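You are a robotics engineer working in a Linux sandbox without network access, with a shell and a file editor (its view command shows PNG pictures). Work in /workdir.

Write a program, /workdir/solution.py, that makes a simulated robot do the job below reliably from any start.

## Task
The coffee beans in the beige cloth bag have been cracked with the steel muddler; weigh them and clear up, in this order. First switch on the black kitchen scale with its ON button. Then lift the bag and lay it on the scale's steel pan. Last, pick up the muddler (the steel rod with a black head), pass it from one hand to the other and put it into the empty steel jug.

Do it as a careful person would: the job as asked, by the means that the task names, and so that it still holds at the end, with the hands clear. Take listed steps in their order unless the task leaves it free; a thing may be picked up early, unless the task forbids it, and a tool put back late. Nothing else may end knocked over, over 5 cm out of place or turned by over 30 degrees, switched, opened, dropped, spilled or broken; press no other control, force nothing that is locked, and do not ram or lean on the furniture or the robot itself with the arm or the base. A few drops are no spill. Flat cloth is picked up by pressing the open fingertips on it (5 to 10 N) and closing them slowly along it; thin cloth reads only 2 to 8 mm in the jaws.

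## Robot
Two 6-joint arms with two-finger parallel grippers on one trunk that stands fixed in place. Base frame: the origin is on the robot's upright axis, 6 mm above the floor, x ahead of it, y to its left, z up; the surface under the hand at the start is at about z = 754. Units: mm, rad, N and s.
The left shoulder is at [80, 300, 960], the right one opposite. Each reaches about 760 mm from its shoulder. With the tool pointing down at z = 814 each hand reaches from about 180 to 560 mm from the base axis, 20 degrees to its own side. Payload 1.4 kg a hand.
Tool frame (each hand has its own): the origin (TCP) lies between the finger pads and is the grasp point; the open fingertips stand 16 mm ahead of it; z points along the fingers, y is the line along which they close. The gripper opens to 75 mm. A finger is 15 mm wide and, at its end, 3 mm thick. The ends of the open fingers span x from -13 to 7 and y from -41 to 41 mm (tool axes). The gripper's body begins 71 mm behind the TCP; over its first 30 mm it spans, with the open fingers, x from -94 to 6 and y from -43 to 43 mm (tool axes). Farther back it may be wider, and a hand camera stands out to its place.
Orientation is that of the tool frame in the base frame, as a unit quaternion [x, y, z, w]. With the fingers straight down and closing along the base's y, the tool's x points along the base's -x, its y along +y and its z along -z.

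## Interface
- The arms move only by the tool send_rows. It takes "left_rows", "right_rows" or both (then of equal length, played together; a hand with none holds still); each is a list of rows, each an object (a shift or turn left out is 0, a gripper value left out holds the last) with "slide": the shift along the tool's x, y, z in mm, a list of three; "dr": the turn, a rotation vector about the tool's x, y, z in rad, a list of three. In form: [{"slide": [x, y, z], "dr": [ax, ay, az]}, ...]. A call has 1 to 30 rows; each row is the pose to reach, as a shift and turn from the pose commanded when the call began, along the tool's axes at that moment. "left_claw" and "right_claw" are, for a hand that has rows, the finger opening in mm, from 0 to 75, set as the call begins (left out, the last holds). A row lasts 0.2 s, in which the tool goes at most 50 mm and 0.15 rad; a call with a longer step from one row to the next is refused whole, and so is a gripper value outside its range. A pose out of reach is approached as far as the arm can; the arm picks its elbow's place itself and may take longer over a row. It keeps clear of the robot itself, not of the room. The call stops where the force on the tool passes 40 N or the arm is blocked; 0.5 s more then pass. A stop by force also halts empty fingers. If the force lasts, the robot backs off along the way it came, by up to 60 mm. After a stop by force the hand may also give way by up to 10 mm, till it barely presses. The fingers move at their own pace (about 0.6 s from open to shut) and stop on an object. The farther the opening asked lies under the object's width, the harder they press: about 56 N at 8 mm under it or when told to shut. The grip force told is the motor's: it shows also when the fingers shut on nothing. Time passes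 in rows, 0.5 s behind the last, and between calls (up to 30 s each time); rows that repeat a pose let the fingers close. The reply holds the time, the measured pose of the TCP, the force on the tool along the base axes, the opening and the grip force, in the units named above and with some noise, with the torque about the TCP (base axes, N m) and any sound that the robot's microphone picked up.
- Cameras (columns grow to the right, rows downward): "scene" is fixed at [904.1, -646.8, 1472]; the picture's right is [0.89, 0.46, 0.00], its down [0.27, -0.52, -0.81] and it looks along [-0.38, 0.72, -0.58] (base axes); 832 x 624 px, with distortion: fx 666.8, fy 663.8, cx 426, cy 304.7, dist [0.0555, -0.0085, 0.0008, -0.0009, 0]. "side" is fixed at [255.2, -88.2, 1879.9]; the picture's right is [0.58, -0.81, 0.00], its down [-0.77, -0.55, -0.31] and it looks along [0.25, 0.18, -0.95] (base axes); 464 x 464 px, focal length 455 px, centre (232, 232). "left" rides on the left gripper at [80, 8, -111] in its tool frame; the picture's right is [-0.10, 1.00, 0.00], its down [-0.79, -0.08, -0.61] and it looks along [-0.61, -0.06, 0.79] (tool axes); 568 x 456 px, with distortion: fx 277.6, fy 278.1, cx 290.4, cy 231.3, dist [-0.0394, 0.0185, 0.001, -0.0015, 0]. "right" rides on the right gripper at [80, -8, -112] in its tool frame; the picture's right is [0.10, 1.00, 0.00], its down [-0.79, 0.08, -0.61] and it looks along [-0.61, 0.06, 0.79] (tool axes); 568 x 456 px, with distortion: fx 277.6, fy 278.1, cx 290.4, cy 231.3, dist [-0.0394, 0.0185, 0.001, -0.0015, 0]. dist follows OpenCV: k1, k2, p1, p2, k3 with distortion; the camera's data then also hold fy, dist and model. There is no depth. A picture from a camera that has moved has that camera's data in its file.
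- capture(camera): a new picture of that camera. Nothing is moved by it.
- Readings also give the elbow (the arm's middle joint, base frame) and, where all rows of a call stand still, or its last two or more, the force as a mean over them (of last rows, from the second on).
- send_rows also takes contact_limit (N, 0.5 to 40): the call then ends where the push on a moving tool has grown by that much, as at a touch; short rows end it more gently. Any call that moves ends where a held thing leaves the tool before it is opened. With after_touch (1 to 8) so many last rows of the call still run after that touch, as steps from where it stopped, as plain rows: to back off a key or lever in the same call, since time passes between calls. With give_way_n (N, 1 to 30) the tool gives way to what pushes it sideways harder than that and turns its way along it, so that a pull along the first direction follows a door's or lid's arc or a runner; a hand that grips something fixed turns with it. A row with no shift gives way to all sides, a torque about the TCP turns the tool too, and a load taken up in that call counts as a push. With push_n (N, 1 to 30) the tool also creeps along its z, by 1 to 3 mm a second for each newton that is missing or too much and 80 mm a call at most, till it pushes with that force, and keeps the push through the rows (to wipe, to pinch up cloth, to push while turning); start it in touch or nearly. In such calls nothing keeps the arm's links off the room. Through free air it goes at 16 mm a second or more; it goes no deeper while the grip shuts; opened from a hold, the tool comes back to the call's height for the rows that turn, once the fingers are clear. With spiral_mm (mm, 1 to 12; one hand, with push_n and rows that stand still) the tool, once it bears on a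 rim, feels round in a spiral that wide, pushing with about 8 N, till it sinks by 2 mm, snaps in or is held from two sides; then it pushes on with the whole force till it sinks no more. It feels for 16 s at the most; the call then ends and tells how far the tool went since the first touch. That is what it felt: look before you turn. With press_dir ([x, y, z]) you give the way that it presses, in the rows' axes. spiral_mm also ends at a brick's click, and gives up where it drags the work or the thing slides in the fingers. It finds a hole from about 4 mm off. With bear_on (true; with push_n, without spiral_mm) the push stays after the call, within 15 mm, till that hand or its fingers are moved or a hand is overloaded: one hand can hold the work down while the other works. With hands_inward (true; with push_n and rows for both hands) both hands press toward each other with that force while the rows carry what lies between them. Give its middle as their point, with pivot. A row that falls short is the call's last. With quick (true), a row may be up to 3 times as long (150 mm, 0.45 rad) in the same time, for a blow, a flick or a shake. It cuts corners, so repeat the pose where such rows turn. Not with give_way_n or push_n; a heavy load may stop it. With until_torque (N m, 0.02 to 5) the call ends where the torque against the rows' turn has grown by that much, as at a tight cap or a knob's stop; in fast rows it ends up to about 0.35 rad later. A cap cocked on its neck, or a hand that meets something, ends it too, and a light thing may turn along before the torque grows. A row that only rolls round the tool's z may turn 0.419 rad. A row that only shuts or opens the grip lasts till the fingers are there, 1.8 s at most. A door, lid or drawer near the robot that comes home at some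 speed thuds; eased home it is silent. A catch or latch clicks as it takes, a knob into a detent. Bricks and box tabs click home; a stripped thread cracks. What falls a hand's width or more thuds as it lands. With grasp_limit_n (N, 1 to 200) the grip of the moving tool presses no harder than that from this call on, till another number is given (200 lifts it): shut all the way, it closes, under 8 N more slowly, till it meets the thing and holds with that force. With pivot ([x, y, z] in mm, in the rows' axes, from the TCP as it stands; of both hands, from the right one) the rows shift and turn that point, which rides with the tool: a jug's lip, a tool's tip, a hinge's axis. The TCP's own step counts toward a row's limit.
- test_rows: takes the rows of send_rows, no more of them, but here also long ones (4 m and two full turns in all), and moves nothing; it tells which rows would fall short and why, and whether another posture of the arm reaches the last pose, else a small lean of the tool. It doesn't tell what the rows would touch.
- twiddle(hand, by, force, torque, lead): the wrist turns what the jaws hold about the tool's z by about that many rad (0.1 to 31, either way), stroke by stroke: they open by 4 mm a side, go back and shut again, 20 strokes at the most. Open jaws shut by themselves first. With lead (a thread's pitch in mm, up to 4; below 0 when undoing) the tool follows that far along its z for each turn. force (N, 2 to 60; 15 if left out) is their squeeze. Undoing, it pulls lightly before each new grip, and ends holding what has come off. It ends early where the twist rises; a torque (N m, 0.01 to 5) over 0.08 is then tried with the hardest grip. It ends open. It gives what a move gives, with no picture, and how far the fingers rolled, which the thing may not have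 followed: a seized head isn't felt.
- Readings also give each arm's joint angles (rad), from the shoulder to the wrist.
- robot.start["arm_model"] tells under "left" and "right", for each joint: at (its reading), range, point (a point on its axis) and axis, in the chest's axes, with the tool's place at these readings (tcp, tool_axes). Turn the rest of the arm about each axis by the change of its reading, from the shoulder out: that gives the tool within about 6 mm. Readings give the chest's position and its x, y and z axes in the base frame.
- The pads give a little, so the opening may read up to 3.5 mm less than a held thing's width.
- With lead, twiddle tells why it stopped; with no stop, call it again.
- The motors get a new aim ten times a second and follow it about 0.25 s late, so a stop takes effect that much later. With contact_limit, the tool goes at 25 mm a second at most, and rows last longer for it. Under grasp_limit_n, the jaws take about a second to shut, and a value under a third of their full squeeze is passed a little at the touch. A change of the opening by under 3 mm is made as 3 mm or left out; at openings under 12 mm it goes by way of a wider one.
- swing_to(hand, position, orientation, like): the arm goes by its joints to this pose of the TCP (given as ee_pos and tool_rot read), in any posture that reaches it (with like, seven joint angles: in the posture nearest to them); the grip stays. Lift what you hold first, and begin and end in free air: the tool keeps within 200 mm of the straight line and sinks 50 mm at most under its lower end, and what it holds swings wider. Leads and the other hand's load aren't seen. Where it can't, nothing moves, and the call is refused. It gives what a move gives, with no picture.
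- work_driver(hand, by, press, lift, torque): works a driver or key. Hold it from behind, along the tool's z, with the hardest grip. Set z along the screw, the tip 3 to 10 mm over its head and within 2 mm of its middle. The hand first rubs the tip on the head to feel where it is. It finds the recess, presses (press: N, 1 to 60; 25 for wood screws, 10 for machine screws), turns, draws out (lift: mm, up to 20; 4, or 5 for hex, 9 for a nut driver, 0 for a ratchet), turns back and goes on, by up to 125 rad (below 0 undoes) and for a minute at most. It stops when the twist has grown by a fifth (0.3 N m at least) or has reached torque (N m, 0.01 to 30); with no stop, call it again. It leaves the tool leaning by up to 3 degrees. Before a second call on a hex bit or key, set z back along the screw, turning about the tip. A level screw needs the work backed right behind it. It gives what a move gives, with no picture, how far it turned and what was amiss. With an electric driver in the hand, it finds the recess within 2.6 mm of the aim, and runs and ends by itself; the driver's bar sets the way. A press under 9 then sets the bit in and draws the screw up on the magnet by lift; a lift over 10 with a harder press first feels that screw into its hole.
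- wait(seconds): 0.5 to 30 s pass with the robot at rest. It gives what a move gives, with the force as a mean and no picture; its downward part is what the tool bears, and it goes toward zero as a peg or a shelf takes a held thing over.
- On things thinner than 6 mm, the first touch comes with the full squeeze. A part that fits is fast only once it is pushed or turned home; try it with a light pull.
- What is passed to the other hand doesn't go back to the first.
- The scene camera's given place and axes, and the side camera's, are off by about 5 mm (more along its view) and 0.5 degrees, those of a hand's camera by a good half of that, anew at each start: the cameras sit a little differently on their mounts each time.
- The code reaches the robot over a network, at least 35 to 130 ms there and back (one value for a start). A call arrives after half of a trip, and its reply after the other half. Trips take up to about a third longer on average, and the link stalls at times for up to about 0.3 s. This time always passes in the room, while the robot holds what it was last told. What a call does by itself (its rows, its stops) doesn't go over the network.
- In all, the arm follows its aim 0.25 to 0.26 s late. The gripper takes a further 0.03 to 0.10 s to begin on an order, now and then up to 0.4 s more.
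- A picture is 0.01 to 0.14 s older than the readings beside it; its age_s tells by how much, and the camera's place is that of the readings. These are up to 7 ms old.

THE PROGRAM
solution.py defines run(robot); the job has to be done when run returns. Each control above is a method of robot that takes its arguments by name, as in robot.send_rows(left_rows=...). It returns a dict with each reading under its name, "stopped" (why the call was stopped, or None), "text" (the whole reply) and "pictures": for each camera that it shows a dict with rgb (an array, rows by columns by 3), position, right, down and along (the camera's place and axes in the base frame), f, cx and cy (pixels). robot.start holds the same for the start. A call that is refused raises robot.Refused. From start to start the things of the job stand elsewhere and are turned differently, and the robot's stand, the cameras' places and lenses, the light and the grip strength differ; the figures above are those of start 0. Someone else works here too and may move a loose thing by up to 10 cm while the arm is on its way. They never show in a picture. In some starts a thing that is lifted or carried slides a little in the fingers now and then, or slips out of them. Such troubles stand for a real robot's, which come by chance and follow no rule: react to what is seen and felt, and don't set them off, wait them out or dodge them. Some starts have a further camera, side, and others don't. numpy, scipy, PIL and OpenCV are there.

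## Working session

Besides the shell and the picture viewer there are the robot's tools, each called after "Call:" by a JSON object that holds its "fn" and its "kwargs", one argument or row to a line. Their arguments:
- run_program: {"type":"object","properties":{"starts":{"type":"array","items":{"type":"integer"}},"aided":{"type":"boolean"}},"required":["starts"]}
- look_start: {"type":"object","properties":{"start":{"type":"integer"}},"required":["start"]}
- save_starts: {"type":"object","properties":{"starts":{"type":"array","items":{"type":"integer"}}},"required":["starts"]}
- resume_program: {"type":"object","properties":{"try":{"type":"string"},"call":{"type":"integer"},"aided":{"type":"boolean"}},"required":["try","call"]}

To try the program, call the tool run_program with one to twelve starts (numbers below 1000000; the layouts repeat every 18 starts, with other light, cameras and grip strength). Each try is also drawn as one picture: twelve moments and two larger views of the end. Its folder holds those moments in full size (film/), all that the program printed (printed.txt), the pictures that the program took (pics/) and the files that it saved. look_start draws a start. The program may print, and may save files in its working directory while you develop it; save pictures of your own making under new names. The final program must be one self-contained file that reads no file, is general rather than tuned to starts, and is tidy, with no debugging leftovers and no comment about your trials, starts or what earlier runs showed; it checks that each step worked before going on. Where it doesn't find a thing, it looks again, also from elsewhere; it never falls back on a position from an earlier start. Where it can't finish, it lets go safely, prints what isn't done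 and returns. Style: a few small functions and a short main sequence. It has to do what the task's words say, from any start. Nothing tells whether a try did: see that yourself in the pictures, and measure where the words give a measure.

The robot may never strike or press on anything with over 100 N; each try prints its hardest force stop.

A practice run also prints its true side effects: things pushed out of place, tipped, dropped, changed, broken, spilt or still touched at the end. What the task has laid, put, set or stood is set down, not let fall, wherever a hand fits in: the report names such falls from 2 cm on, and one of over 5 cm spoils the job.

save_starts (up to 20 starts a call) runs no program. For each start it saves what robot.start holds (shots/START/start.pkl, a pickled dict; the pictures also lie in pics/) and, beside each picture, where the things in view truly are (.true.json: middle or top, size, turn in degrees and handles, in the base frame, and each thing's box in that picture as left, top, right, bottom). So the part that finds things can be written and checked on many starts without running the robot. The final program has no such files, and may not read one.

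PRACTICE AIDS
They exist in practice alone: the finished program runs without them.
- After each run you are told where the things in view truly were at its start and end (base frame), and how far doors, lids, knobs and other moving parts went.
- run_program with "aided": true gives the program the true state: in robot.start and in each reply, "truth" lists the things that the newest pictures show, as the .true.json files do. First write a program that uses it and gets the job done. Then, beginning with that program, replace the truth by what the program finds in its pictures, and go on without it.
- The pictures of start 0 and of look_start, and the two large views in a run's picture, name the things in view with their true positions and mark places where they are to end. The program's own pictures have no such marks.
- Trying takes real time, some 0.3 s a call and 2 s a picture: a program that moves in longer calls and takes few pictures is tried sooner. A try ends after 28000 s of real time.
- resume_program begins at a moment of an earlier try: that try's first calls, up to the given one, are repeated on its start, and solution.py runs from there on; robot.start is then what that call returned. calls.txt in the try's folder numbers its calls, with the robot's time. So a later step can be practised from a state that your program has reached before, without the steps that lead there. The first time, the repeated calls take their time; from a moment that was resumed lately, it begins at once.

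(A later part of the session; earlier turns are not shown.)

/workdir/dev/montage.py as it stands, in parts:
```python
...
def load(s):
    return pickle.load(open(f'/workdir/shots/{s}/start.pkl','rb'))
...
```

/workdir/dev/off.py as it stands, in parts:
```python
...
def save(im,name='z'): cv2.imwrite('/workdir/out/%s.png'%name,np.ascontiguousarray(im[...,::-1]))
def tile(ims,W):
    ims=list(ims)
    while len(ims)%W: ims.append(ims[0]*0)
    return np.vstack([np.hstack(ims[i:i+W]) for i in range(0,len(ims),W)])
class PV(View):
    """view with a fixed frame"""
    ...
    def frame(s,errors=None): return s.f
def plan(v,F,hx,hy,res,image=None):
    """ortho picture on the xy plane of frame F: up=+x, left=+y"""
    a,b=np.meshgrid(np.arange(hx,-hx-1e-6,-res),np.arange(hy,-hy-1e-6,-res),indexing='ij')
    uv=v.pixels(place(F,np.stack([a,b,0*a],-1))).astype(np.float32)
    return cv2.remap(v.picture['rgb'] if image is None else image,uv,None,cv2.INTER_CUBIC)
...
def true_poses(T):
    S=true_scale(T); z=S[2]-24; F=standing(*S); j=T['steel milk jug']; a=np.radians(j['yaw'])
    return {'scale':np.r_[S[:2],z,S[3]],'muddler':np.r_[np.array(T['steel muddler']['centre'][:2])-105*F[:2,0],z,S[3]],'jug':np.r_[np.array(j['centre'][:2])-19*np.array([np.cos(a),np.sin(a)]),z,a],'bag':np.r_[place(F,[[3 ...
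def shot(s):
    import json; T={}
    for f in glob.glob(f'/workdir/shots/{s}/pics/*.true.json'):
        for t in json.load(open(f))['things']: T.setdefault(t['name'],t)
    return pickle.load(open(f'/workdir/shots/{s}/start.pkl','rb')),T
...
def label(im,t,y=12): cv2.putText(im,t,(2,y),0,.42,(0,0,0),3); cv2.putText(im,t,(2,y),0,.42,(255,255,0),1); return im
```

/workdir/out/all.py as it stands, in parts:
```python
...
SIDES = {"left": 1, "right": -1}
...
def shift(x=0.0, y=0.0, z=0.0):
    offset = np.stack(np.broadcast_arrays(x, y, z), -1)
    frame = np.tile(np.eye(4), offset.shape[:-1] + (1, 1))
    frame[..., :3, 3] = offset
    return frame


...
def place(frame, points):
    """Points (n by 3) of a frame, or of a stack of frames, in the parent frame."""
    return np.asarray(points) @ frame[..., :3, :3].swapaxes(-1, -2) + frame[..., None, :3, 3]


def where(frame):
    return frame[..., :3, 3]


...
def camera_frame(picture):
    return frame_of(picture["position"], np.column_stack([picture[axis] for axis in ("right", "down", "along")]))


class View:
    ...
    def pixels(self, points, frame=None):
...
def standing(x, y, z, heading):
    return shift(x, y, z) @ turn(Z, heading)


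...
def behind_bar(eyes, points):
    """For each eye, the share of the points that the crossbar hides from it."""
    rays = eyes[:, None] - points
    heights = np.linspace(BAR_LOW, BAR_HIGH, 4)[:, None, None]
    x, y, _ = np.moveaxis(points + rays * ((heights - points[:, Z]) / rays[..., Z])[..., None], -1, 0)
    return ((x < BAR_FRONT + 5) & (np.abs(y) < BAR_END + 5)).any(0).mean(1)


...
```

Call:
{"fn": "run_program", "kwargs": {
  "starts": [252,253,254,255,256,257,258,259,260,261,262,264]
}}

```text
start 252: the program ran to its end; ended at 330 s after 182 calls; force stops 0; side effects: none; picture: runs/035_start252/film.png
truly, at the start (base frame, mm): power button middle [351.0, 51.0, 771.0], slid to -0.0 (shut 0.0, open 1.0); cloth bag middle [816.0, 273.0, 785.0]; scale pan top [460.0, 6.0, 778.0], turned -88.0 degrees; steel muddler middle [563.0, -230.0, 767.0], turned -88.0 degrees; steel milk jug middle [484.0, 242.0, 809.0], turned -28.0 degrees; tare button middle [354.0, -45.0, 771.0], slid to -0.0 (shut 0.0, open 1.0); kitchen scale middle [430.0, 5.0, 766.0], turned -88.0 degrees; grey plastic tub middle [676.0, -499.0, 815.0], turned -88.0 degrees; drawstring middle [740.0, 339.0, 762.0]; dish rack middle [719.0, -562.0, 827.0], turned -88.0 degrees; long steel spoon middle [781.0, -482.0, 822.0], turned -88.0 degrees; blue-handled spoon middle [800.0, -444.0, 842.0], turned 92.0 degrees; steel drain tray middle [721.0, -576.0, 762.0], turned -88.0 degrees
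truly, at the end (base frame, mm): power button middle [351.0, 51.0, 771.0], slid to -0.0 (shut 0.0, open 1.0); cloth bag middle [453.0, -14.0, 794.0]; scale pan top [460.0, 6.0, 778.0], turned -88.0 degrees; steel muddler middle [444.0, 264.0, 863.0], turned -91.0 degrees; steel milk jug middle [484.0, 242.0, 809.0], turned -28.0 degrees; tall glass middle [346.0, -738.0, 829.0], turned -88.0 degrees; tare button middle [354.0, -45.0, 771.0], slid to -0.0 (shut 0.0, open 1.0); drawstring middle [391.0, 33.0, 785.0]
truly, parts that move: power button slides from 0 (shut) to 1 (open) mm: -0 at the start, -0 to 1.2 on the way, -0 at the end; tare button slides from 0 (shut) to 1 (open) mm: -0 at the start, -0 to -0 on the way, -0 at the end; wire clasp turns from 0 (shut) to 100 (open) degrees: -0 at the start, -0 to -0 on the way, -0 at the end; swing stopper turns from 0 (shut) to 110 (open) degrees: 0 at the start, 0 to 0 on the way, 0 at the end; whisk turns from 0 (shut) to 360 (open) degrees: 0.1 at the start, 0.1 to 0.1 on the way, 0.1 at the end
Done.

start 253: the program ran to its end; ended at 347 s after 188 calls; force stops 0; side effects: none; picture: runs/035_start253/film.png
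truly, at the start (base frame, mm): power button middle [274.0, -172.0, 767.0], slid to -0.0 (shut 0.0, open 1.0); cloth bag middle [740.0, 47.0, 781.0]; scale pan top [383.0, -217.0, 775.0], turned -88.0 degrees; steel muddler middle [484.0, -454.0, 763.0], turned -88.0 degrees; steel milk jug middle [360.0, 173.0, 806.0], turned -161.0 degrees; kitchen scale middle [353.0, -218.0, 763.0], turned -88.0 degrees; tare button middle [276.0, -268.0, 767.0], slid to -0.0 (shut 0.0, open 1.0); milk frother middle [694.0, 358.0, 773.0], turned -66.0 degrees; drawstring middle [665.0, 113.0, 758.0]; clear plastic cup middle [756.0, -278.0, 800.0], turned -68.0 degrees; phone middle [726.0, 443.0, 788.0], turned -38.0 degrees; brown pot lid middle [697.0, 590.0, 817.0], turned -48.0 degrees; small brown pot middle [700.0, 600.0, 790.0], turned -88.0 degrees; sealed cup sleeve middle [777.0, 507.0, 933.0], turned -88.0 degrees; steel saucer middle [700.0, 586.0, 764.0], turned -88.0 degrees; coffee drip filter middle [836.0, -369.0, 916.0], turned -88.0 degrees
truly, at the end (base frame, mm): power button middle [274.0, -172.0, 767.0], slid to -0.0 (shut 0.0, open 1.0); cloth bag middle [381.0, -238.0, 794.0]; scale pan top [383.0, -217.0, 775.0], turned -88.0 degrees; steel muddler middle [358.0, 188.0, 860.0], turned -90.0 degrees; steel milk jug middle [360.0, 173.0, 806.0], turned -161.0 degrees; tare button middle [276.0, -268.0, 767.0], slid to -0.0 (shut 0.0, open 1.0); drawstring middle [329.0, -179.0, 783.0]; kitchen scale middle [353.0, -218.0, 763.0], turned -88.0 degrees
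truly, parts that move: power button slides from 0 (shut) to 1 (open) mm: -0 at the start, -0 to 1.2 on the way, -0 at the end; tare button slides from 0 (shut) to 1 (open) mm: -0 at the start, -0 to -0 on the way, -0 at the end; swing stopper turns from 0 (shut) to 110 (open) degrees: 0 at the start, 0 to 0 on the way, 0 at the end; wire clasp turns from 0 (shut) to 100 (open) degrees: -0 at the start, -0 to -0 on the way, -0 at the end
Done.

start 254: the program ran to its end; ended at 351 s after 209 calls; force stops 0; side effects: none; picture: runs/035_start254/film.png
truly, at the start (base frame, mm): power button middle [227.0, -178.0, 770.0], slid to -0.0 (shut 0.0, open 1.0); cloth bag middle [695.0, -394.0, 784.0]; scale pan top [263.0, -291.0, 777.0], turned -138.0 degrees; steel muddler middle [147.0, -521.0, 766.0], turned -138.0 degrees; steel milk jug middle [474.0, -133.0, 808.0], turned 8.0 degrees; kitchen scale middle [243.0, -268.0, 765.0], turned -138.0 degrees; drawstring middle [697.0, -294.0, 761.0]; clear plastic cup middle [456.0, -615.0, 803.0], turned -118.0 degrees; round wooden board middle [669.0, -443.0, 766.0], turned -138.0 degrees; filter plate middle [439.0, -735.0, 875.0], turned -138.0 degrees; coffee drip filter middle [439.0, -735.0, 919.0], turned -138.0 degrees; measuring jug middle [431.0, -717.0, 812.0], turned 112.0 degrees; filter lid middle [439.0, -735.0, 975.0], turned -138.0 degrees
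truly, at the end (base frame, mm): power button middle [227.0, -178.0, 770.0], slid to -0.0 (shut 0.0, open 1.0); cloth bag middle [266.0, -302.0, 793.0]; scale pan top [263.0, -291.0, 777.0], turned -138.0 degrees; steel muddler middle [446.0, -117.0, 862.0], turned -118.0 degrees; steel milk jug middle [474.0, -133.0, 808.0], turned 8.0 degrees; kitchen scale middle [243.0, -268.0, 765.0], turned -138.0 degrees; drawstring middle [260.0, -228.0, 785.0]; clear plastic cup middle [456.0, -615.0, 803.0], turned -118.0 degrees; filter lid middle [439.0, -735.0, 975.0], turned -138.0 degrees; coffee drip filter middle [439.0, -735.0, 919.0], turned -138.0 degrees; filter plate middle [439.0, -735.0, 875.0], turned -138.0 degrees; measuring jug middle [431.0, -717.0, 812.0], turned 112.0 degrees
truly, parts that move: power button slides from 0 (shut) to 1 (open) mm: -0 at the start, -0 to 1.2 on the way, -0 at the end; tare button slides from 0 (shut) to 1 (open) mm: -0 at the start, -0 to -0 on the way, -0 at the end; swing stopper turns from 0 (shut) to 110 (open) degrees: 0 at the start, 0 to 0 on the way, 0 at the end; wire clasp turns from 0 (shut) to 100 (open) degrees: -0 at the start, -0 to -0 on the way, -0 at the end; frother button slides from 0 (shut) to 1 (open) mm: -0 at the start, -0 to -0 on the way, -0 at the end; whisk turns from 0 (shut) to 360 (open) degrees: 0.1 at the start, 0.1 to 0.1 on the way, 0.1 at the end
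Done.

start 255: the program ran to its end; ended at 329 s after 181 calls; force stops 0; side effects: none; picture: runs/035_start255/film.png
truly, at the start (base frame, mm): power button middle [281.0, 32.0, 777.0], slid to -0.0 (shut 0.0, open 1.0); cloth bag middle [741.0, 264.0, 791.0]; scale pan top [391.0, -10.0, 785.0], turned -87.0 degrees; steel muddler middle [499.0, -245.0, 773.0], turned -87.0 degrees; steel milk jug middle [393.0, 161.0, 816.0], turned 139.0 degrees; tare button middle [286.0, -64.0, 777.0], slid to -0.0 (shut 0.0, open 1.0); drawstring middle [663.0, 328.0, 768.0]; grey plastic tub middle [617.0, -511.0, 821.0], turned -87.0 degrees; kitchen scale middle [361.0, -12.0, 773.0], turned -87.0 degrees; long steel spoon middle [722.0, -491.0, 829.0], turned -87.0 degrees; blue-handled spoon middle [740.0, -453.0, 848.0], turned 93.0 degrees; dish rack middle [662.0, -573.0, 833.0], turned -87.0 degrees; round wooden board middle [762.0, 213.0, 773.0], turned -87.0 degrees; milk frother middle [685.0, 573.0, 783.0], turned -64.0 degrees; steel drain tray middle [664.0, -587.0, 769.0], turned -87.0 degrees; green plastic spoon middle [769.0, -448.0, 837.0], turned 93.0 degrees
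truly, at the end (base frame, mm): power button middle [281.0, 32.0, 777.0], slid to -0.0 (shut 0.0, open 1.0); cloth bag middle [393.0, -19.0, 804.0]; scale pan top [391.0, -10.0, 785.0], turned -87.0 degrees; steel muddler middle [387.0, 155.0, 870.0], turned -103.0 degrees; steel milk jug middle [393.0, 161.0, 816.0], turned 139.0 degrees; tall glass middle [292.0, -757.0, 836.0], turned -87.0 degrees; tare button middle [286.0, -64.0, 777.0], slid to -0.0 (shut 0.0, open 1.0); grey plastic tub middle [617.0, -511.0, 821.0], turned -87.0 degrees; drawstring middle [339.0, 18.0, 792.0]
truly, parts that move: power button slides from 0 (shut) to 1 (open) mm: -0 at the start, -0 to 1.2 on the way, -0 at the end; tare button slides from 0 (shut) to 1 (open) mm: -0 at the start, -0 to -0 on the way, -0 at the end; frother button slides from 0 (shut) to 1 (open) mm: -0 at the start, -0 to -0 on the way, -0 at the end; wire clasp turns from 0 (shut) to 100 (open) degrees: -0 at the start, -0 to -0 on the way, -0 at the end; swing stopper turns from 0 (shut) to 110 (open) degrees: 0 at the start, 0 to 0 on the way, 0 at the end
Done.

start 256: the program ran to its end; ended at 339 s after 192 calls; force stops 0; side effects: none; picture: runs/035_start256/film.png
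truly, at the start (base frame, mm): power button middle [320.0, 23.0, 779.0], slid to -0.0 (shut 0.0, open 1.0); cloth bag middle [812.0, 178.0, 793.0]; scale pan top [423.0, -36.0, 786.0], turned -96.0 degrees; steel muddler middle [491.0, -285.0, 775.0], turned -96.0 degrees; steel milk jug middle [363.0, 161.0, 817.0], turned -87.0 degrees; tare button middle [310.0, -72.0, 779.0], slid to -0.0 (shut 0.0, open 1.0); kitchen scale middle [393.0, -33.0, 774.0], turned -96.0 degrees; grey plastic tub middle [564.0, -567.0, 823.0], turned -96.0 degrees; drawstring middle [746.0, 253.0, 770.0]; long steel spoon middle [671.0, -565.0, 830.0], turned -96.0 degrees; blue-handled spoon middle [695.0, -530.0, 850.0], turned 84.0 degrees; dish rack middle [598.0, -636.0, 835.0], turned -96.0 degrees; green plastic spoon middle [724.0, -530.0, 839.0], turned 84.0 degrees; steel drain tray middle [598.0, -650.0, 770.0], turned -96.0 degrees; clear plastic cup middle [784.0, -147.0, 812.0], turned -76.0 degrees
truly, at the end (base frame, mm): power button middle [320.0, 23.0, 779.0], slid to -0.0 (shut 0.0, open 1.0); cloth bag middle [419.0, -61.0, 804.0]; scale pan top [423.0, -36.0, 786.0], turned -96.0 degrees; steel muddler middle [343.0, 186.0, 872.0], turned -99.0 degrees; steel milk jug middle [363.0, 161.0, 817.0], turned -87.0 degrees; tall glass middle [204.0, -757.0, 837.0], turned -96.0 degrees; tare button middle [310.0, -72.0, 779.0], slid to -0.0 (shut 0.0, open 1.0); grey plastic tub middle [564.0, -567.0, 823.0], turned -96.0 degrees
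truly, parts that move: power button slides from 0 (shut) to 1 (open) mm: -0 at the start, -0 to 1.2 on the way, -0 at the end; tare button slides from 0 (shut) to 1 (open) mm: -0 at the start, -0 to -0 on the way, -0 at the end; wire clasp turns from 0 (shut) to 100 (open) degrees: -0 at the start, -0 to -0 on the way, -0 at the end; swing stopper turns from 0 (shut) to 110 (open) degrees: 0 at the start, 0 to 0 on the way, 0 at the end
Done.

start 257: the program ran to its end; ended at 358 s after 202 calls; force stops 0; side effects: none; picture: runs/035_start257/film.png
truly, at the start (base frame, mm): power button middle [306.0, 13.0, 772.0], slid to -0.0 (shut 0.0, open 1.0); cloth bag middle [795.0, 176.0, 786.0]; scale pan top [409.0, -44.0, 780.0], turned -95.0 degrees; steel muddler middle [482.0, -292.0, 768.0], turned -95.0 degrees; steel milk jug middle [421.0, 146.0, 811.0], turned 65.0 degrees; tare button middle [297.0, -82.0, 772.0], slid to -0.0 (shut 0.0, open 1.0); kitchen scale middle [380.0, -42.0, 768.0], turned -95.0 degrees; grey plastic tub middle [560.0, -572.0, 816.0], turned -95.0 degrees; drawstring middle [728.0, 251.0, 763.0]; long steel spoon middle [666.0, -569.0, 824.0], turned -95.0 degrees; blue-handled spoon middle [690.0, -534.0, 843.0], turned 85.0 degrees; dish rack middle [595.0, -641.0, 828.0], turned -95.0 degrees; clear plastic cup middle [772.0, -149.0, 805.0], turned -75.0 degrees; green plastic spoon middle [719.0, -533.0, 832.0], turned 85.0 degrees; steel drain tray middle [596.0, -655.0, 764.0], turned -95.0 degrees; milk frother middle [786.0, 490.0, 778.0], turned -73.0 degrees
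truly, at the end (base frame, mm): power button middle [306.0, 13.0, 772.0], slid to -0.0 (shut 0.0, open 1.0); cloth bag middle [409.0, -68.0, 797.0]; scale pan top [409.0, -44.0, 780.0], turned -95.0 degrees; steel muddler middle [396.0, 141.0, 865.0], turned -103.0 degrees; steel milk jug middle [421.0, 146.0, 811.0], turned 65.0 degrees; tare button middle [297.0, -82.0, 772.0], slid to -0.0 (shut 0.0, open 1.0); tall glass middle [203.0, -768.0, 831.0], turned -95.0 degrees; grey plastic tub middle [560.0, -572.0, 816.0], turned -95.0 degrees
truly, parts that move: power button slides from 0 (shut) to 1 (open) mm: -0 at the start, -0 to 1 on the way, -0 at the end; tare button slides from 0 (shut) to 1 (open) mm: -0 at the start, -0 to -0 on the way, -0 at the end; wire clasp turns from 0 (shut) to 100 (open) degrees: -0 at the start, -0 to -0 on the way, -0 at the end; swing stopper turns from 0 (shut) to 110 (open) degrees: 0 at the start, 0 to 0 on the way, 0 at the end
Done.

start 258: the program ran to its end; ended at 345 s after 199 calls; force stops 0; side effects: none; picture: runs/035_start258/film.png
truly, at the start (base frame, mm): power button middle [279.0, -149.0, 782.0], slid to -0.0 (shut 0.0, open 1.0); cloth bag middle [734.0, -390.0, 796.0]; scale pan top [308.0, -263.0, 789.0], turned -142.0 degrees; steel muddler middle [180.0, -487.0, 778.0], turned -142.0 degrees; steel milk jug middle [426.0, -89.0, 820.0], turned 98.0 degrees; kitchen scale middle [290.0, -239.0, 777.0], turned -142.0 degrees; tare button middle [204.0, -208.0, 782.0], slid to -0.0 (shut 0.0, open 1.0); clear plastic cup middle [484.0, -598.0, 815.0], turned -122.0 degrees; round wooden board middle [705.0, -437.0, 778.0], turned -142.0 degrees; drawstring middle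 [742.0, -290.0, 773.0]; filter plate middle [459.0, -717.0, 887.0], turned -142.0 degrees; measuring jug middle [453.0, -698.0, 824.0], turned 108.0 degrees; coffee drip filter middle [459.0, -717.0, 931.0], turned -142.0 degrees; filter lid middle [459.0, -717.0, 987.0], turned -142.0 degrees
truly, at the end (base frame, mm): power button middle [279.0, -149.0, 782.0], slid to -0.0 (shut 0.0, open 1.0); cloth bag middle [291.0, -263.0, 807.0]; scale pan top [308.0, -263.0, 789.0], turned -142.0 degrees; steel muddler middle [415.0, -96.0, 870.0], turned -111.0 degrees; steel milk jug middle [426.0, -89.0, 820.0], turned 98.0 degrees; kitchen scale middle [290.0, -239.0, 777.0], turned -142.0 degrees; tare button middle [204.0, -208.0, 782.0], slid to -0.0 (shut 0.0, open 1.0); drawstring middle [380.0, -216.0, 780.0]; clear plastic cup middle [484.0, -598.0, 815.0], turned -122.0 degrees; filter lid middle [459.0, -717.0, 987.0], turned -142.0 degrees; coffee drip filter middle [459.0, -717.0, 931.0], turned -142.0 degrees; filter plate middle [459.0, -717.0, 887.0], turned -142.0 degrees; measuring jug middle [453.0, -698.0, 824.0], turned 108.0 degrees; blue-handled spoon middle [148.0, -804.0, 853.0], turned 38.0 degrees; grey plastic tub middle [31.0, -736.0, 826.0], turned -142.0 degrees
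truly, parts that move: power button slides from 0 (shut) to 1 (open) mm: -0 at the start, -0 to 1.2 on the way, -0 at the end; tare button slides from 0 (shut) to 1 (open) mm: -0 at the start, -0 to -0 on the way, -0 at the end; wire clasp turns from 0 (shut) to 100 (open) degrees: -0 at the start, -0 to -0 on the way, -0 at the end; swing stopper turns from 0 (shut) to 110 (open) degrees: 0 at the start, 0 to 0 on the way, 0 at the end; frother button slides from 0 (shut) to 1 (open) mm: -0 at the start, -0 to -0 on the way, -0 at the end
Done.

start 259: the program ran to its end; ended at 327 s after 188 calls; force stops 0; side effects: none; picture: runs/035_start259/film.png
truly, at the start (base frame, mm): power button middle [335.0, 29.0, 771.0], slid to -0.0 (shut 0.0, open 1.0); cloth bag middle [820.0, 204.0, 785.0]; scale pan top [440.0, -26.0, 778.0], turned -94.0 degrees; steel muddler middle [518.0, -272.0, 767.0], turned -94.0 degrees; steel milk jug middle [372.0, 179.0, 809.0], turned -20.0 degrees; tare button middle [329.0, -67.0, 771.0], slid to -0.0 (shut 0.0, open 1.0); kitchen scale middle [410.0, -24.0, 766.0], turned -94.0 degrees; grey plastic tub middle [603.0, -550.0, 815.0], turned -94.0 degrees; drawstring middle [751.0, 277.0, 762.0]; long steel spoon middle [709.0, -544.0, 822.0], turned -94.0 degrees; blue-handled spoon middle [732.0, -508.0, 842.0], turned 86.0 degrees; dish rack middle [640.0, -618.0, 827.0], turned -94.0 degrees; steel drain tray middle [641.0, -632.0, 762.0], turned -94.0 degrees; green plastic spoon middle [761.0, -507.0, 831.0], turned 86.0 degrees
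truly, at the end (base frame, mm): power button middle [335.0, 29.0, 771.0], slid to -0.0 (shut 0.0, open 1.0); cloth bag middle [431.0, -48.0, 796.0]; scale pan top [440.0, -26.0, 778.0], turned -94.0 degrees; steel muddler middle [330.0, 194.0, 862.0], turned -101.0 degrees; steel milk jug middle [372.0, 179.0, 809.0], turned -20.0 degrees; tall glass middle [251.0, -755.0, 829.0], turned -94.0 degrees; tare button middle [329.0, -67.0, 771.0], slid to -0.0 (shut 0.0, open 1.0); grey plastic tub middle [603.0, -550.0, 815.0], turned -94.0 degrees
truly, parts that move: power button slides from 0 (shut) to 1 (open) mm: -0 at the start, -0 to 1.2 on the way, -0 at the end; tare button slides from 0 (shut) to 1 (open) mm: -0 at the start, -0 to -0 on the way, -0 at the end; wire clasp turns from 0 (shut) to 100 (open) degrees: -0 at the start, -0 to -0 on the way, -0 at the end; swing stopper turns from 0 (shut) to 110 (open) degrees: 0 at the start, 0 to 0 on the way, 0 at the end; whisk turns from 0 (shut) to 360 (open) degrees: 0.1 at the start, 0.1 to 0.1 on the way, 0.1 at the end
Done.

start 260: the program ran to its end; ended at 357 s after 218 calls; force stops 0; side effects: none; picture: runs/035_start260/film.png
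truly, at the start (base frame, mm): power button middle [188.0, 334.0, 782.0], slid to -0.0 (shut 0.0, open 1.0); cloth bag middle [408.0, 799.0, 795.0]; scale pan top [301.0, 368.0, 789.0], turned -49.0 degrees; steel muddler middle [530.0, 250.0, 777.0], turned -49.0 degrees; steel milk jug middle [78.0, 577.0, 820.0], turned -143.0 degrees; kitchen scale middle [278.0, 349.0, 777.0], turned -49.0 degrees; tare button middle [251.0, 261.0, 782.0], slid to -0.0 (shut 0.0, open 1.0); tall glass middle [681.0, -282.0, 840.0], turned -49.0 degrees; clear plastic cup middle [627.0, 559.0, 814.0], turned -29.0 degrees; filter plate middle [747.0, 540.0, 887.0], turned -49.0 degrees; measuring jug middle [729.0, 533.0, 824.0], turned -159.0 degrees; coffee drip filter middle [747.0, 540.0, 930.0], turned -49.0 degrees; filter lid middle [747.0, 540.0, 987.0], turned -49.0 degrees; grey plastic tub middle [786.0, 112.0, 826.0], turned -49.0 degrees
truly, at the end (base frame, mm): power button middle [188.0, 334.0, 782.0], slid to -0.0 (shut 0.0, open 1.0); cloth bag middle [302.0, 345.0, 807.0]; scale pan top [301.0, 368.0, 789.0], turned -49.0 degrees; steel muddler middle [96.0, 567.0, 873.0], turned 13.0 degrees; steel milk jug middle [78.0, 577.0, 820.0], turned -143.0 degrees; drawstring middle [237.0, 422.0, 780.0]; kitchen scale middle [278.0, 349.0, 777.0], turned -49.0 degrees
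truly, parts that move: power button slides from 0 (shut) to 1 (open) mm: -0 at the start, -0 to 1.2 on the way, -0 at the end; tare button slides from 0 (shut) to 1 (open) mm: -0 at the start, -0 to -0 on the way, -0 at the end; wire clasp turns from 0 (shut) to 100 (open) degrees: -0 at the start, -0 to -0 on the way, -0 at the end; swing stopper turns from 0 (shut) to 110 (open) degrees: 0 at the start, 0 to 0 on the way, 0 at the end; whisk turns from 0 (shut) to 360 (open) degrees: 0.1 at the start, 0.1 to 0.1 on the way, 0.1 at the end
Done.

start 261: the program ran to its end; ended at 338 s after 186 calls; force stops 0; side effects: none; picture: runs/035_start261/film.png
truly, at the start (base frame, mm): power button middle [273.0, -173.0, 773.0], slid to -0.0 (shut 0.0, open 1.0); cloth bag middle [742.0, -386.0, 787.0]; scale pan top [309.0, -286.0, 781.0], turned -138.0 degrees; steel muddler middle [194.0, -517.0, 769.0], turned -138.0 degrees; steel milk jug middle [431.0, -194.0, 812.0], turned -55.0 degrees; kitchen scale middle [289.0, -263.0, 769.0], turned -138.0 degrees; tare button middle [202.0, -237.0, 773.0], slid to -0.0 (shut 0.0, open 1.0); clear plastic cup middle [505.0, -609.0, 806.0], turned -118.0 degrees; drawstring middle [744.0, -286.0, 764.0]; round wooden board middle [716.0, -435.0, 769.0], turned -138.0 degrees; filter plate middle [488.0, -729.0, 879.0], turned -138.0 degrees; coffee drip filter middle [488.0, -729.0, 922.0], turned -138.0 degrees; measuring jug middle [480.0, -711.0, 815.0], turned 112.0 degrees; filter lid middle [488.0, -729.0, 978.0], turned -138.0 degrees
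truly, at the end (base frame, mm): power button middle [273.0, -173.0, 773.0], slid to -0.0 (shut 0.0, open 1.0); cloth bag middle [330.0, -293.0, 798.0]; scale pan top [309.0, -286.0, 781.0], turned -138.0 degrees; steel muddler middle [408.0, -160.0, 859.0], turned -126.0 degrees; steel milk jug middle [431.0, -193.0, 812.0], turned -55.0 degrees; drawstring middle [228.0, -319.0, 775.0]; kitchen scale middle [289.0, -263.0, 769.0], turned -138.0 degrees; tare button middle [202.0, -237.0, 773.0], slid to -0.0 (shut 0.0, open 1.0); clear plastic cup middle [505.0, -609.0, 806.0], turned -118.0 degrees; filter lid middle [488.0, -729.0, 978.0], turned -138.0 degrees; coffee drip filter middle [488.0, -729.0, 922.0], turned -138.0 degrees; filter plate middle [488.0, -729.0, 879.0], turned -138.0 degrees; measuring jug middle [480.0, -711.0, 815.0], turned 112.0 degrees
truly, parts that move: power button slides from 0 (shut) to 1 (open) mm: -0 at the start, -0 to 1.2 on the way, -0 at the end; tare button slides from 0 (shut) to 1 (open) mm: -0 at the start, -0 to -0 on the way, -0 at the end; wire clasp turns from 0 (shut) to 100 (open) degrees: -0 at the start, -0 to -0 on the way, -0 at the end; swing stopper turns from 0 (shut) to 110 (open) degrees: 0 at the start, 0 to 0 on the way, 0 at the end; frother button slides from 0 (shut) to 1 (open) mm: -0 at the start, -0 to -0 on the way, -0 at the end
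Done.

start 262: the program ran to its end; ended at 332 s after 185 calls; force stops 0; side effects: none; picture: runs/035_start262/film.png
truly, at the start (base frame, mm): power button middle [301.0, 114.0, 777.0], slid to -0.0 (shut 0.0, open 1.0); cloth bag middle [780.0, 304.0, 791.0]; scale pan top [407.0, 62.0, 784.0], turned -92.0 degrees; steel muddler middle [494.0, -181.0, 773.0], turned -92.0 degrees; steel milk jug middle [486.0, 213.0, 815.0], turned 6.0 degrees; grey plastic tub middle [587.0, -456.0, 821.0], turned -92.0 degrees; kitchen scale middle [377.0, 64.0, 772.0], turned -92.0 degrees; tare button middle [297.0, 18.0, 777.0], slid to -0.0 (shut 0.0, open 1.0); dish rack middle [625.0, -523.0, 833.0], turned -92.0 degrees; long steel spoon middle [693.0, -447.0, 828.0], turned -92.0 degrees; blue-handled spoon middle [714.0, -411.0, 848.0], turned 88.0 degrees; drawstring middle [709.0, 375.0, 768.0]; steel drain tray middle [627.0, -537.0, 768.0], turned -92.0 degrees; green plastic spoon middle [743.0, -408.0, 837.0], turned 88.0 degrees; long steel spoon middle [669.0, -600.0, 771.0], turned -127.0 degrees; round wooden board middle [797.0, 251.0, 773.0], turned -92.0 degrees
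truly, at the end (base frame, mm): power button middle [301.0, 114.0, 777.0], slid to -0.0 (shut 0.0, open 1.0); cloth bag middle [405.0, 36.0, 801.0]; scale pan top [407.0, 62.0, 784.0], turned -92.0 degrees; steel muddler middle [441.0, 208.0, 869.0], turned -99.0 degrees; steel milk jug middle [486.0, 213.0, 815.0], turned 7.0 degrees; tall glass middle [241.0, -672.0, 835.0], turned -92.0 degrees; drawstring middle [346.0, 94.0, 792.0]; grey plastic tub middle [587.0, -456.0, 821.0], turned -92.0 degrees; kitchen scale middle [377.0, 64.0, 772.0], turned -92.0 degrees; dish rack middle [625.0, -523.0, 833.0], turned -92.0 degrees; tare button middle [297.0, 18.0, 777.0], slid to -0.0 (shut 0.0, open 1.0)
truly, parts that move: power button slides from 0 (shut) to 1 (open) mm: -0 at the start, -0 to 1.2 on the way, -0 at the end; tare button slides from 0 (shut) to 1 (open) mm: -0 at the start, -0 to -0 on the way, -0 at the end; wire clasp turns from 0 (shut) to 100 (open) degrees: -0 at the start, -0 to -0 on the way, -0 at the end; swing stopper turns from 0 (shut) to 110 (open) degrees: 0 at the start, 0 to 0 on the way, 0 at the end; frother button slides from 0 (shut) to 1 (open) mm: -0 at the start, -0 to -0 on the way, -0 at the end
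Done.

start 264: the program ran to its end; ended at 324 s after 185 calls; force stops 0; side effects: none; picture: runs/035_start264/film.png
truly, at the start (base frame, mm): power button middle [316.0, 120.0, 767.0], slid to -0.0 (shut 0.0, open 1.0); cloth bag middle [794.0, 312.0, 781.0]; scale pan top [422.0, 69.0, 774.0], turned -92.0 degrees; steel muddler middle [510.0, -174.0, 763.0], turned -92.0 degrees; steel milk jug middle [453.0, 311.0, 805.0], turned 29.0 degrees; kitchen scale middle [392.0, 70.0, 762.0], turned -92.0 degrees; grey plastic tub middle [605.0, -449.0, 811.0], turned -92.0 degrees; tare button middle [313.0, 24.0, 767.0], slid to -0.0 (shut 0.0, open 1.0); dish rack middle [644.0, -515.0, 823.0], turned -92.0 degrees; long steel spoon middle [710.0, -439.0, 818.0], turned -92.0 degrees; blue-handled spoon middle [732.0, -402.0, 838.0], turned 88.0 degrees; drawstring middle [723.0, 383.0, 758.0]; steel drain tray middle [645.0, -529.0, 758.0], turned -92.0 degrees; long steel spoon middle [688.0, -592.0, 760.0], turned -127.0 degrees; round wooden board middle [811.0, 259.0, 763.0], turned -92.0 degrees
truly, at the end (base frame, mm): power button middle [316.0, 120.0, 767.0], slid to -0.0 (shut 0.0, open 1.0); cloth bag middle [416.0, 44.0, 791.0]; scale pan top [422.0, 69.0, 774.0], turned -92.0 degrees; steel muddler middle [415.0, 299.0, 859.0], turned -76.0 degrees; steel milk jug middle [453.0, 311.0, 805.0], turned 29.0 degrees; tall glass middle [260.0, -666.0, 825.0], turned -92.0 degrees; drawstring middle [364.0, 89.0, 782.0]; grey plastic tub middle [605.0, -449.0, 811.0], turned -92.0 degrees; kitchen scale middle [392.0, 70.0, 762.0], turned -92.0 degrees; tare button middle [313.0, 24.0, 767.0], slid to -0.0 (shut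 0.0, open 1.0)
truly, parts that move: power button slides from 0 (shut) to 1 (open) mm: -0 at the start, -0 to 1.2 on the way, -0 at the end; tare button slides from 0 (shut) to 1 (open) mm: -0 at the start, -0 to -0 on the way, -0 at the end; wire clasp turns from 0 (shut) to 100 (open) degrees: -0 at the start, -0 to -0 on the way, -0 at the end; swing stopper turns from 0 (shut) to 110 (open) degrees: 0 at the start, 0 to 0 on the way, 0 at the end; frother button slides from 0 (shut) to 1 (open) mm: -0 at the start, -0 to -0 on the way, -0 at the end
Done.
```

```bash
cd /workdir/dev; ls ../runs/035_start252/film | head -30; cat ../runs/035_start252/pics/008_*.json | tr -d ' \n' | cut -c1-500; cat > m5.py <<'E'
"""m5.py RUNGLOB: for final builds: bag on the pan (hand camera), the display late in the try, the jug at the end"""
from off import *
import json
ims=[]
for run in sorted(glob.glob('/workdir/runs/'+sys.argv[1])):
    s=int(run.split('start')[1]); P=true_poses(shot(s%18)[1]); F=standing(*P['scale'])
    V=[]
    for f in sorted(glob.glob(run+'/pics/*.png')):
        p=json.load(open(f[:-3]+'json')); p['rgb']=cv2.imread(f)[...,::-1]; v=PV(p,camera_frame(p)); v.name=f.split('_')[-1][:-4]; V.append(v)
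    Q=place(F,[(-108+a,b,18) for a in(-12,12) for b in(-25,25)])
    def q(v):
        u=v.pixels(Q); h,w=v.image.shape[:2]
        if v.name in SIDES: h=215
        front=(place(np.linalg.inv(v.frame()),Q)[:,2]>50).all()
        return (front and (u>22).all() and (u<[w-22,h-22]).all() and not behind_bar(where(v.frame())[None],Q)[0])*cv2.contourArea(np.float32(u[[0,1,3,2]]))
    n=34 if any(v.name=='side' for v in V) else 29
    D=sorted(V[-n+9:],key=q)[-2:]
    row=[plan(d,F@shift(-35,0,20),130,100,1.3) for d in D]
    v=V[-1]; u=v.pixels([P['jug'][:3]+[0,0,110]])[0]
    row.append(cv2.getRectSubPix(np.ascontiguousarray(v.picture['rgb']),(200,row[0].shape[0]),tuple(u)))
    ims.append(label(np.hstack(row),str(s)))
save(tile(ims,3))
E
OMP_NUM_THREADS=1 python3 m5.py '035_*'
```

```text
00_0s.png
01_23s.png
02_59s.png
03_74s.png
04_93s.png
05_112s.png
06_136s.png
07_163s.png
08_199s.png
09_245s.png
10_303s.png
11_330s.png
{"position":[287.6,156.1,1055.0],"right":[0.9395,0.2888,0.1839],"down":[0.0177,-0.5774,0.8163],"along":[0.3419,-0.7637,-0.5476],"f":277.6,"cx":290.4,"cy":231.3,"fy":278.1,"dist":[-0.0394,0.0185,0.001,-0.0015,0],"model":"radial","age_s":0.043}
```

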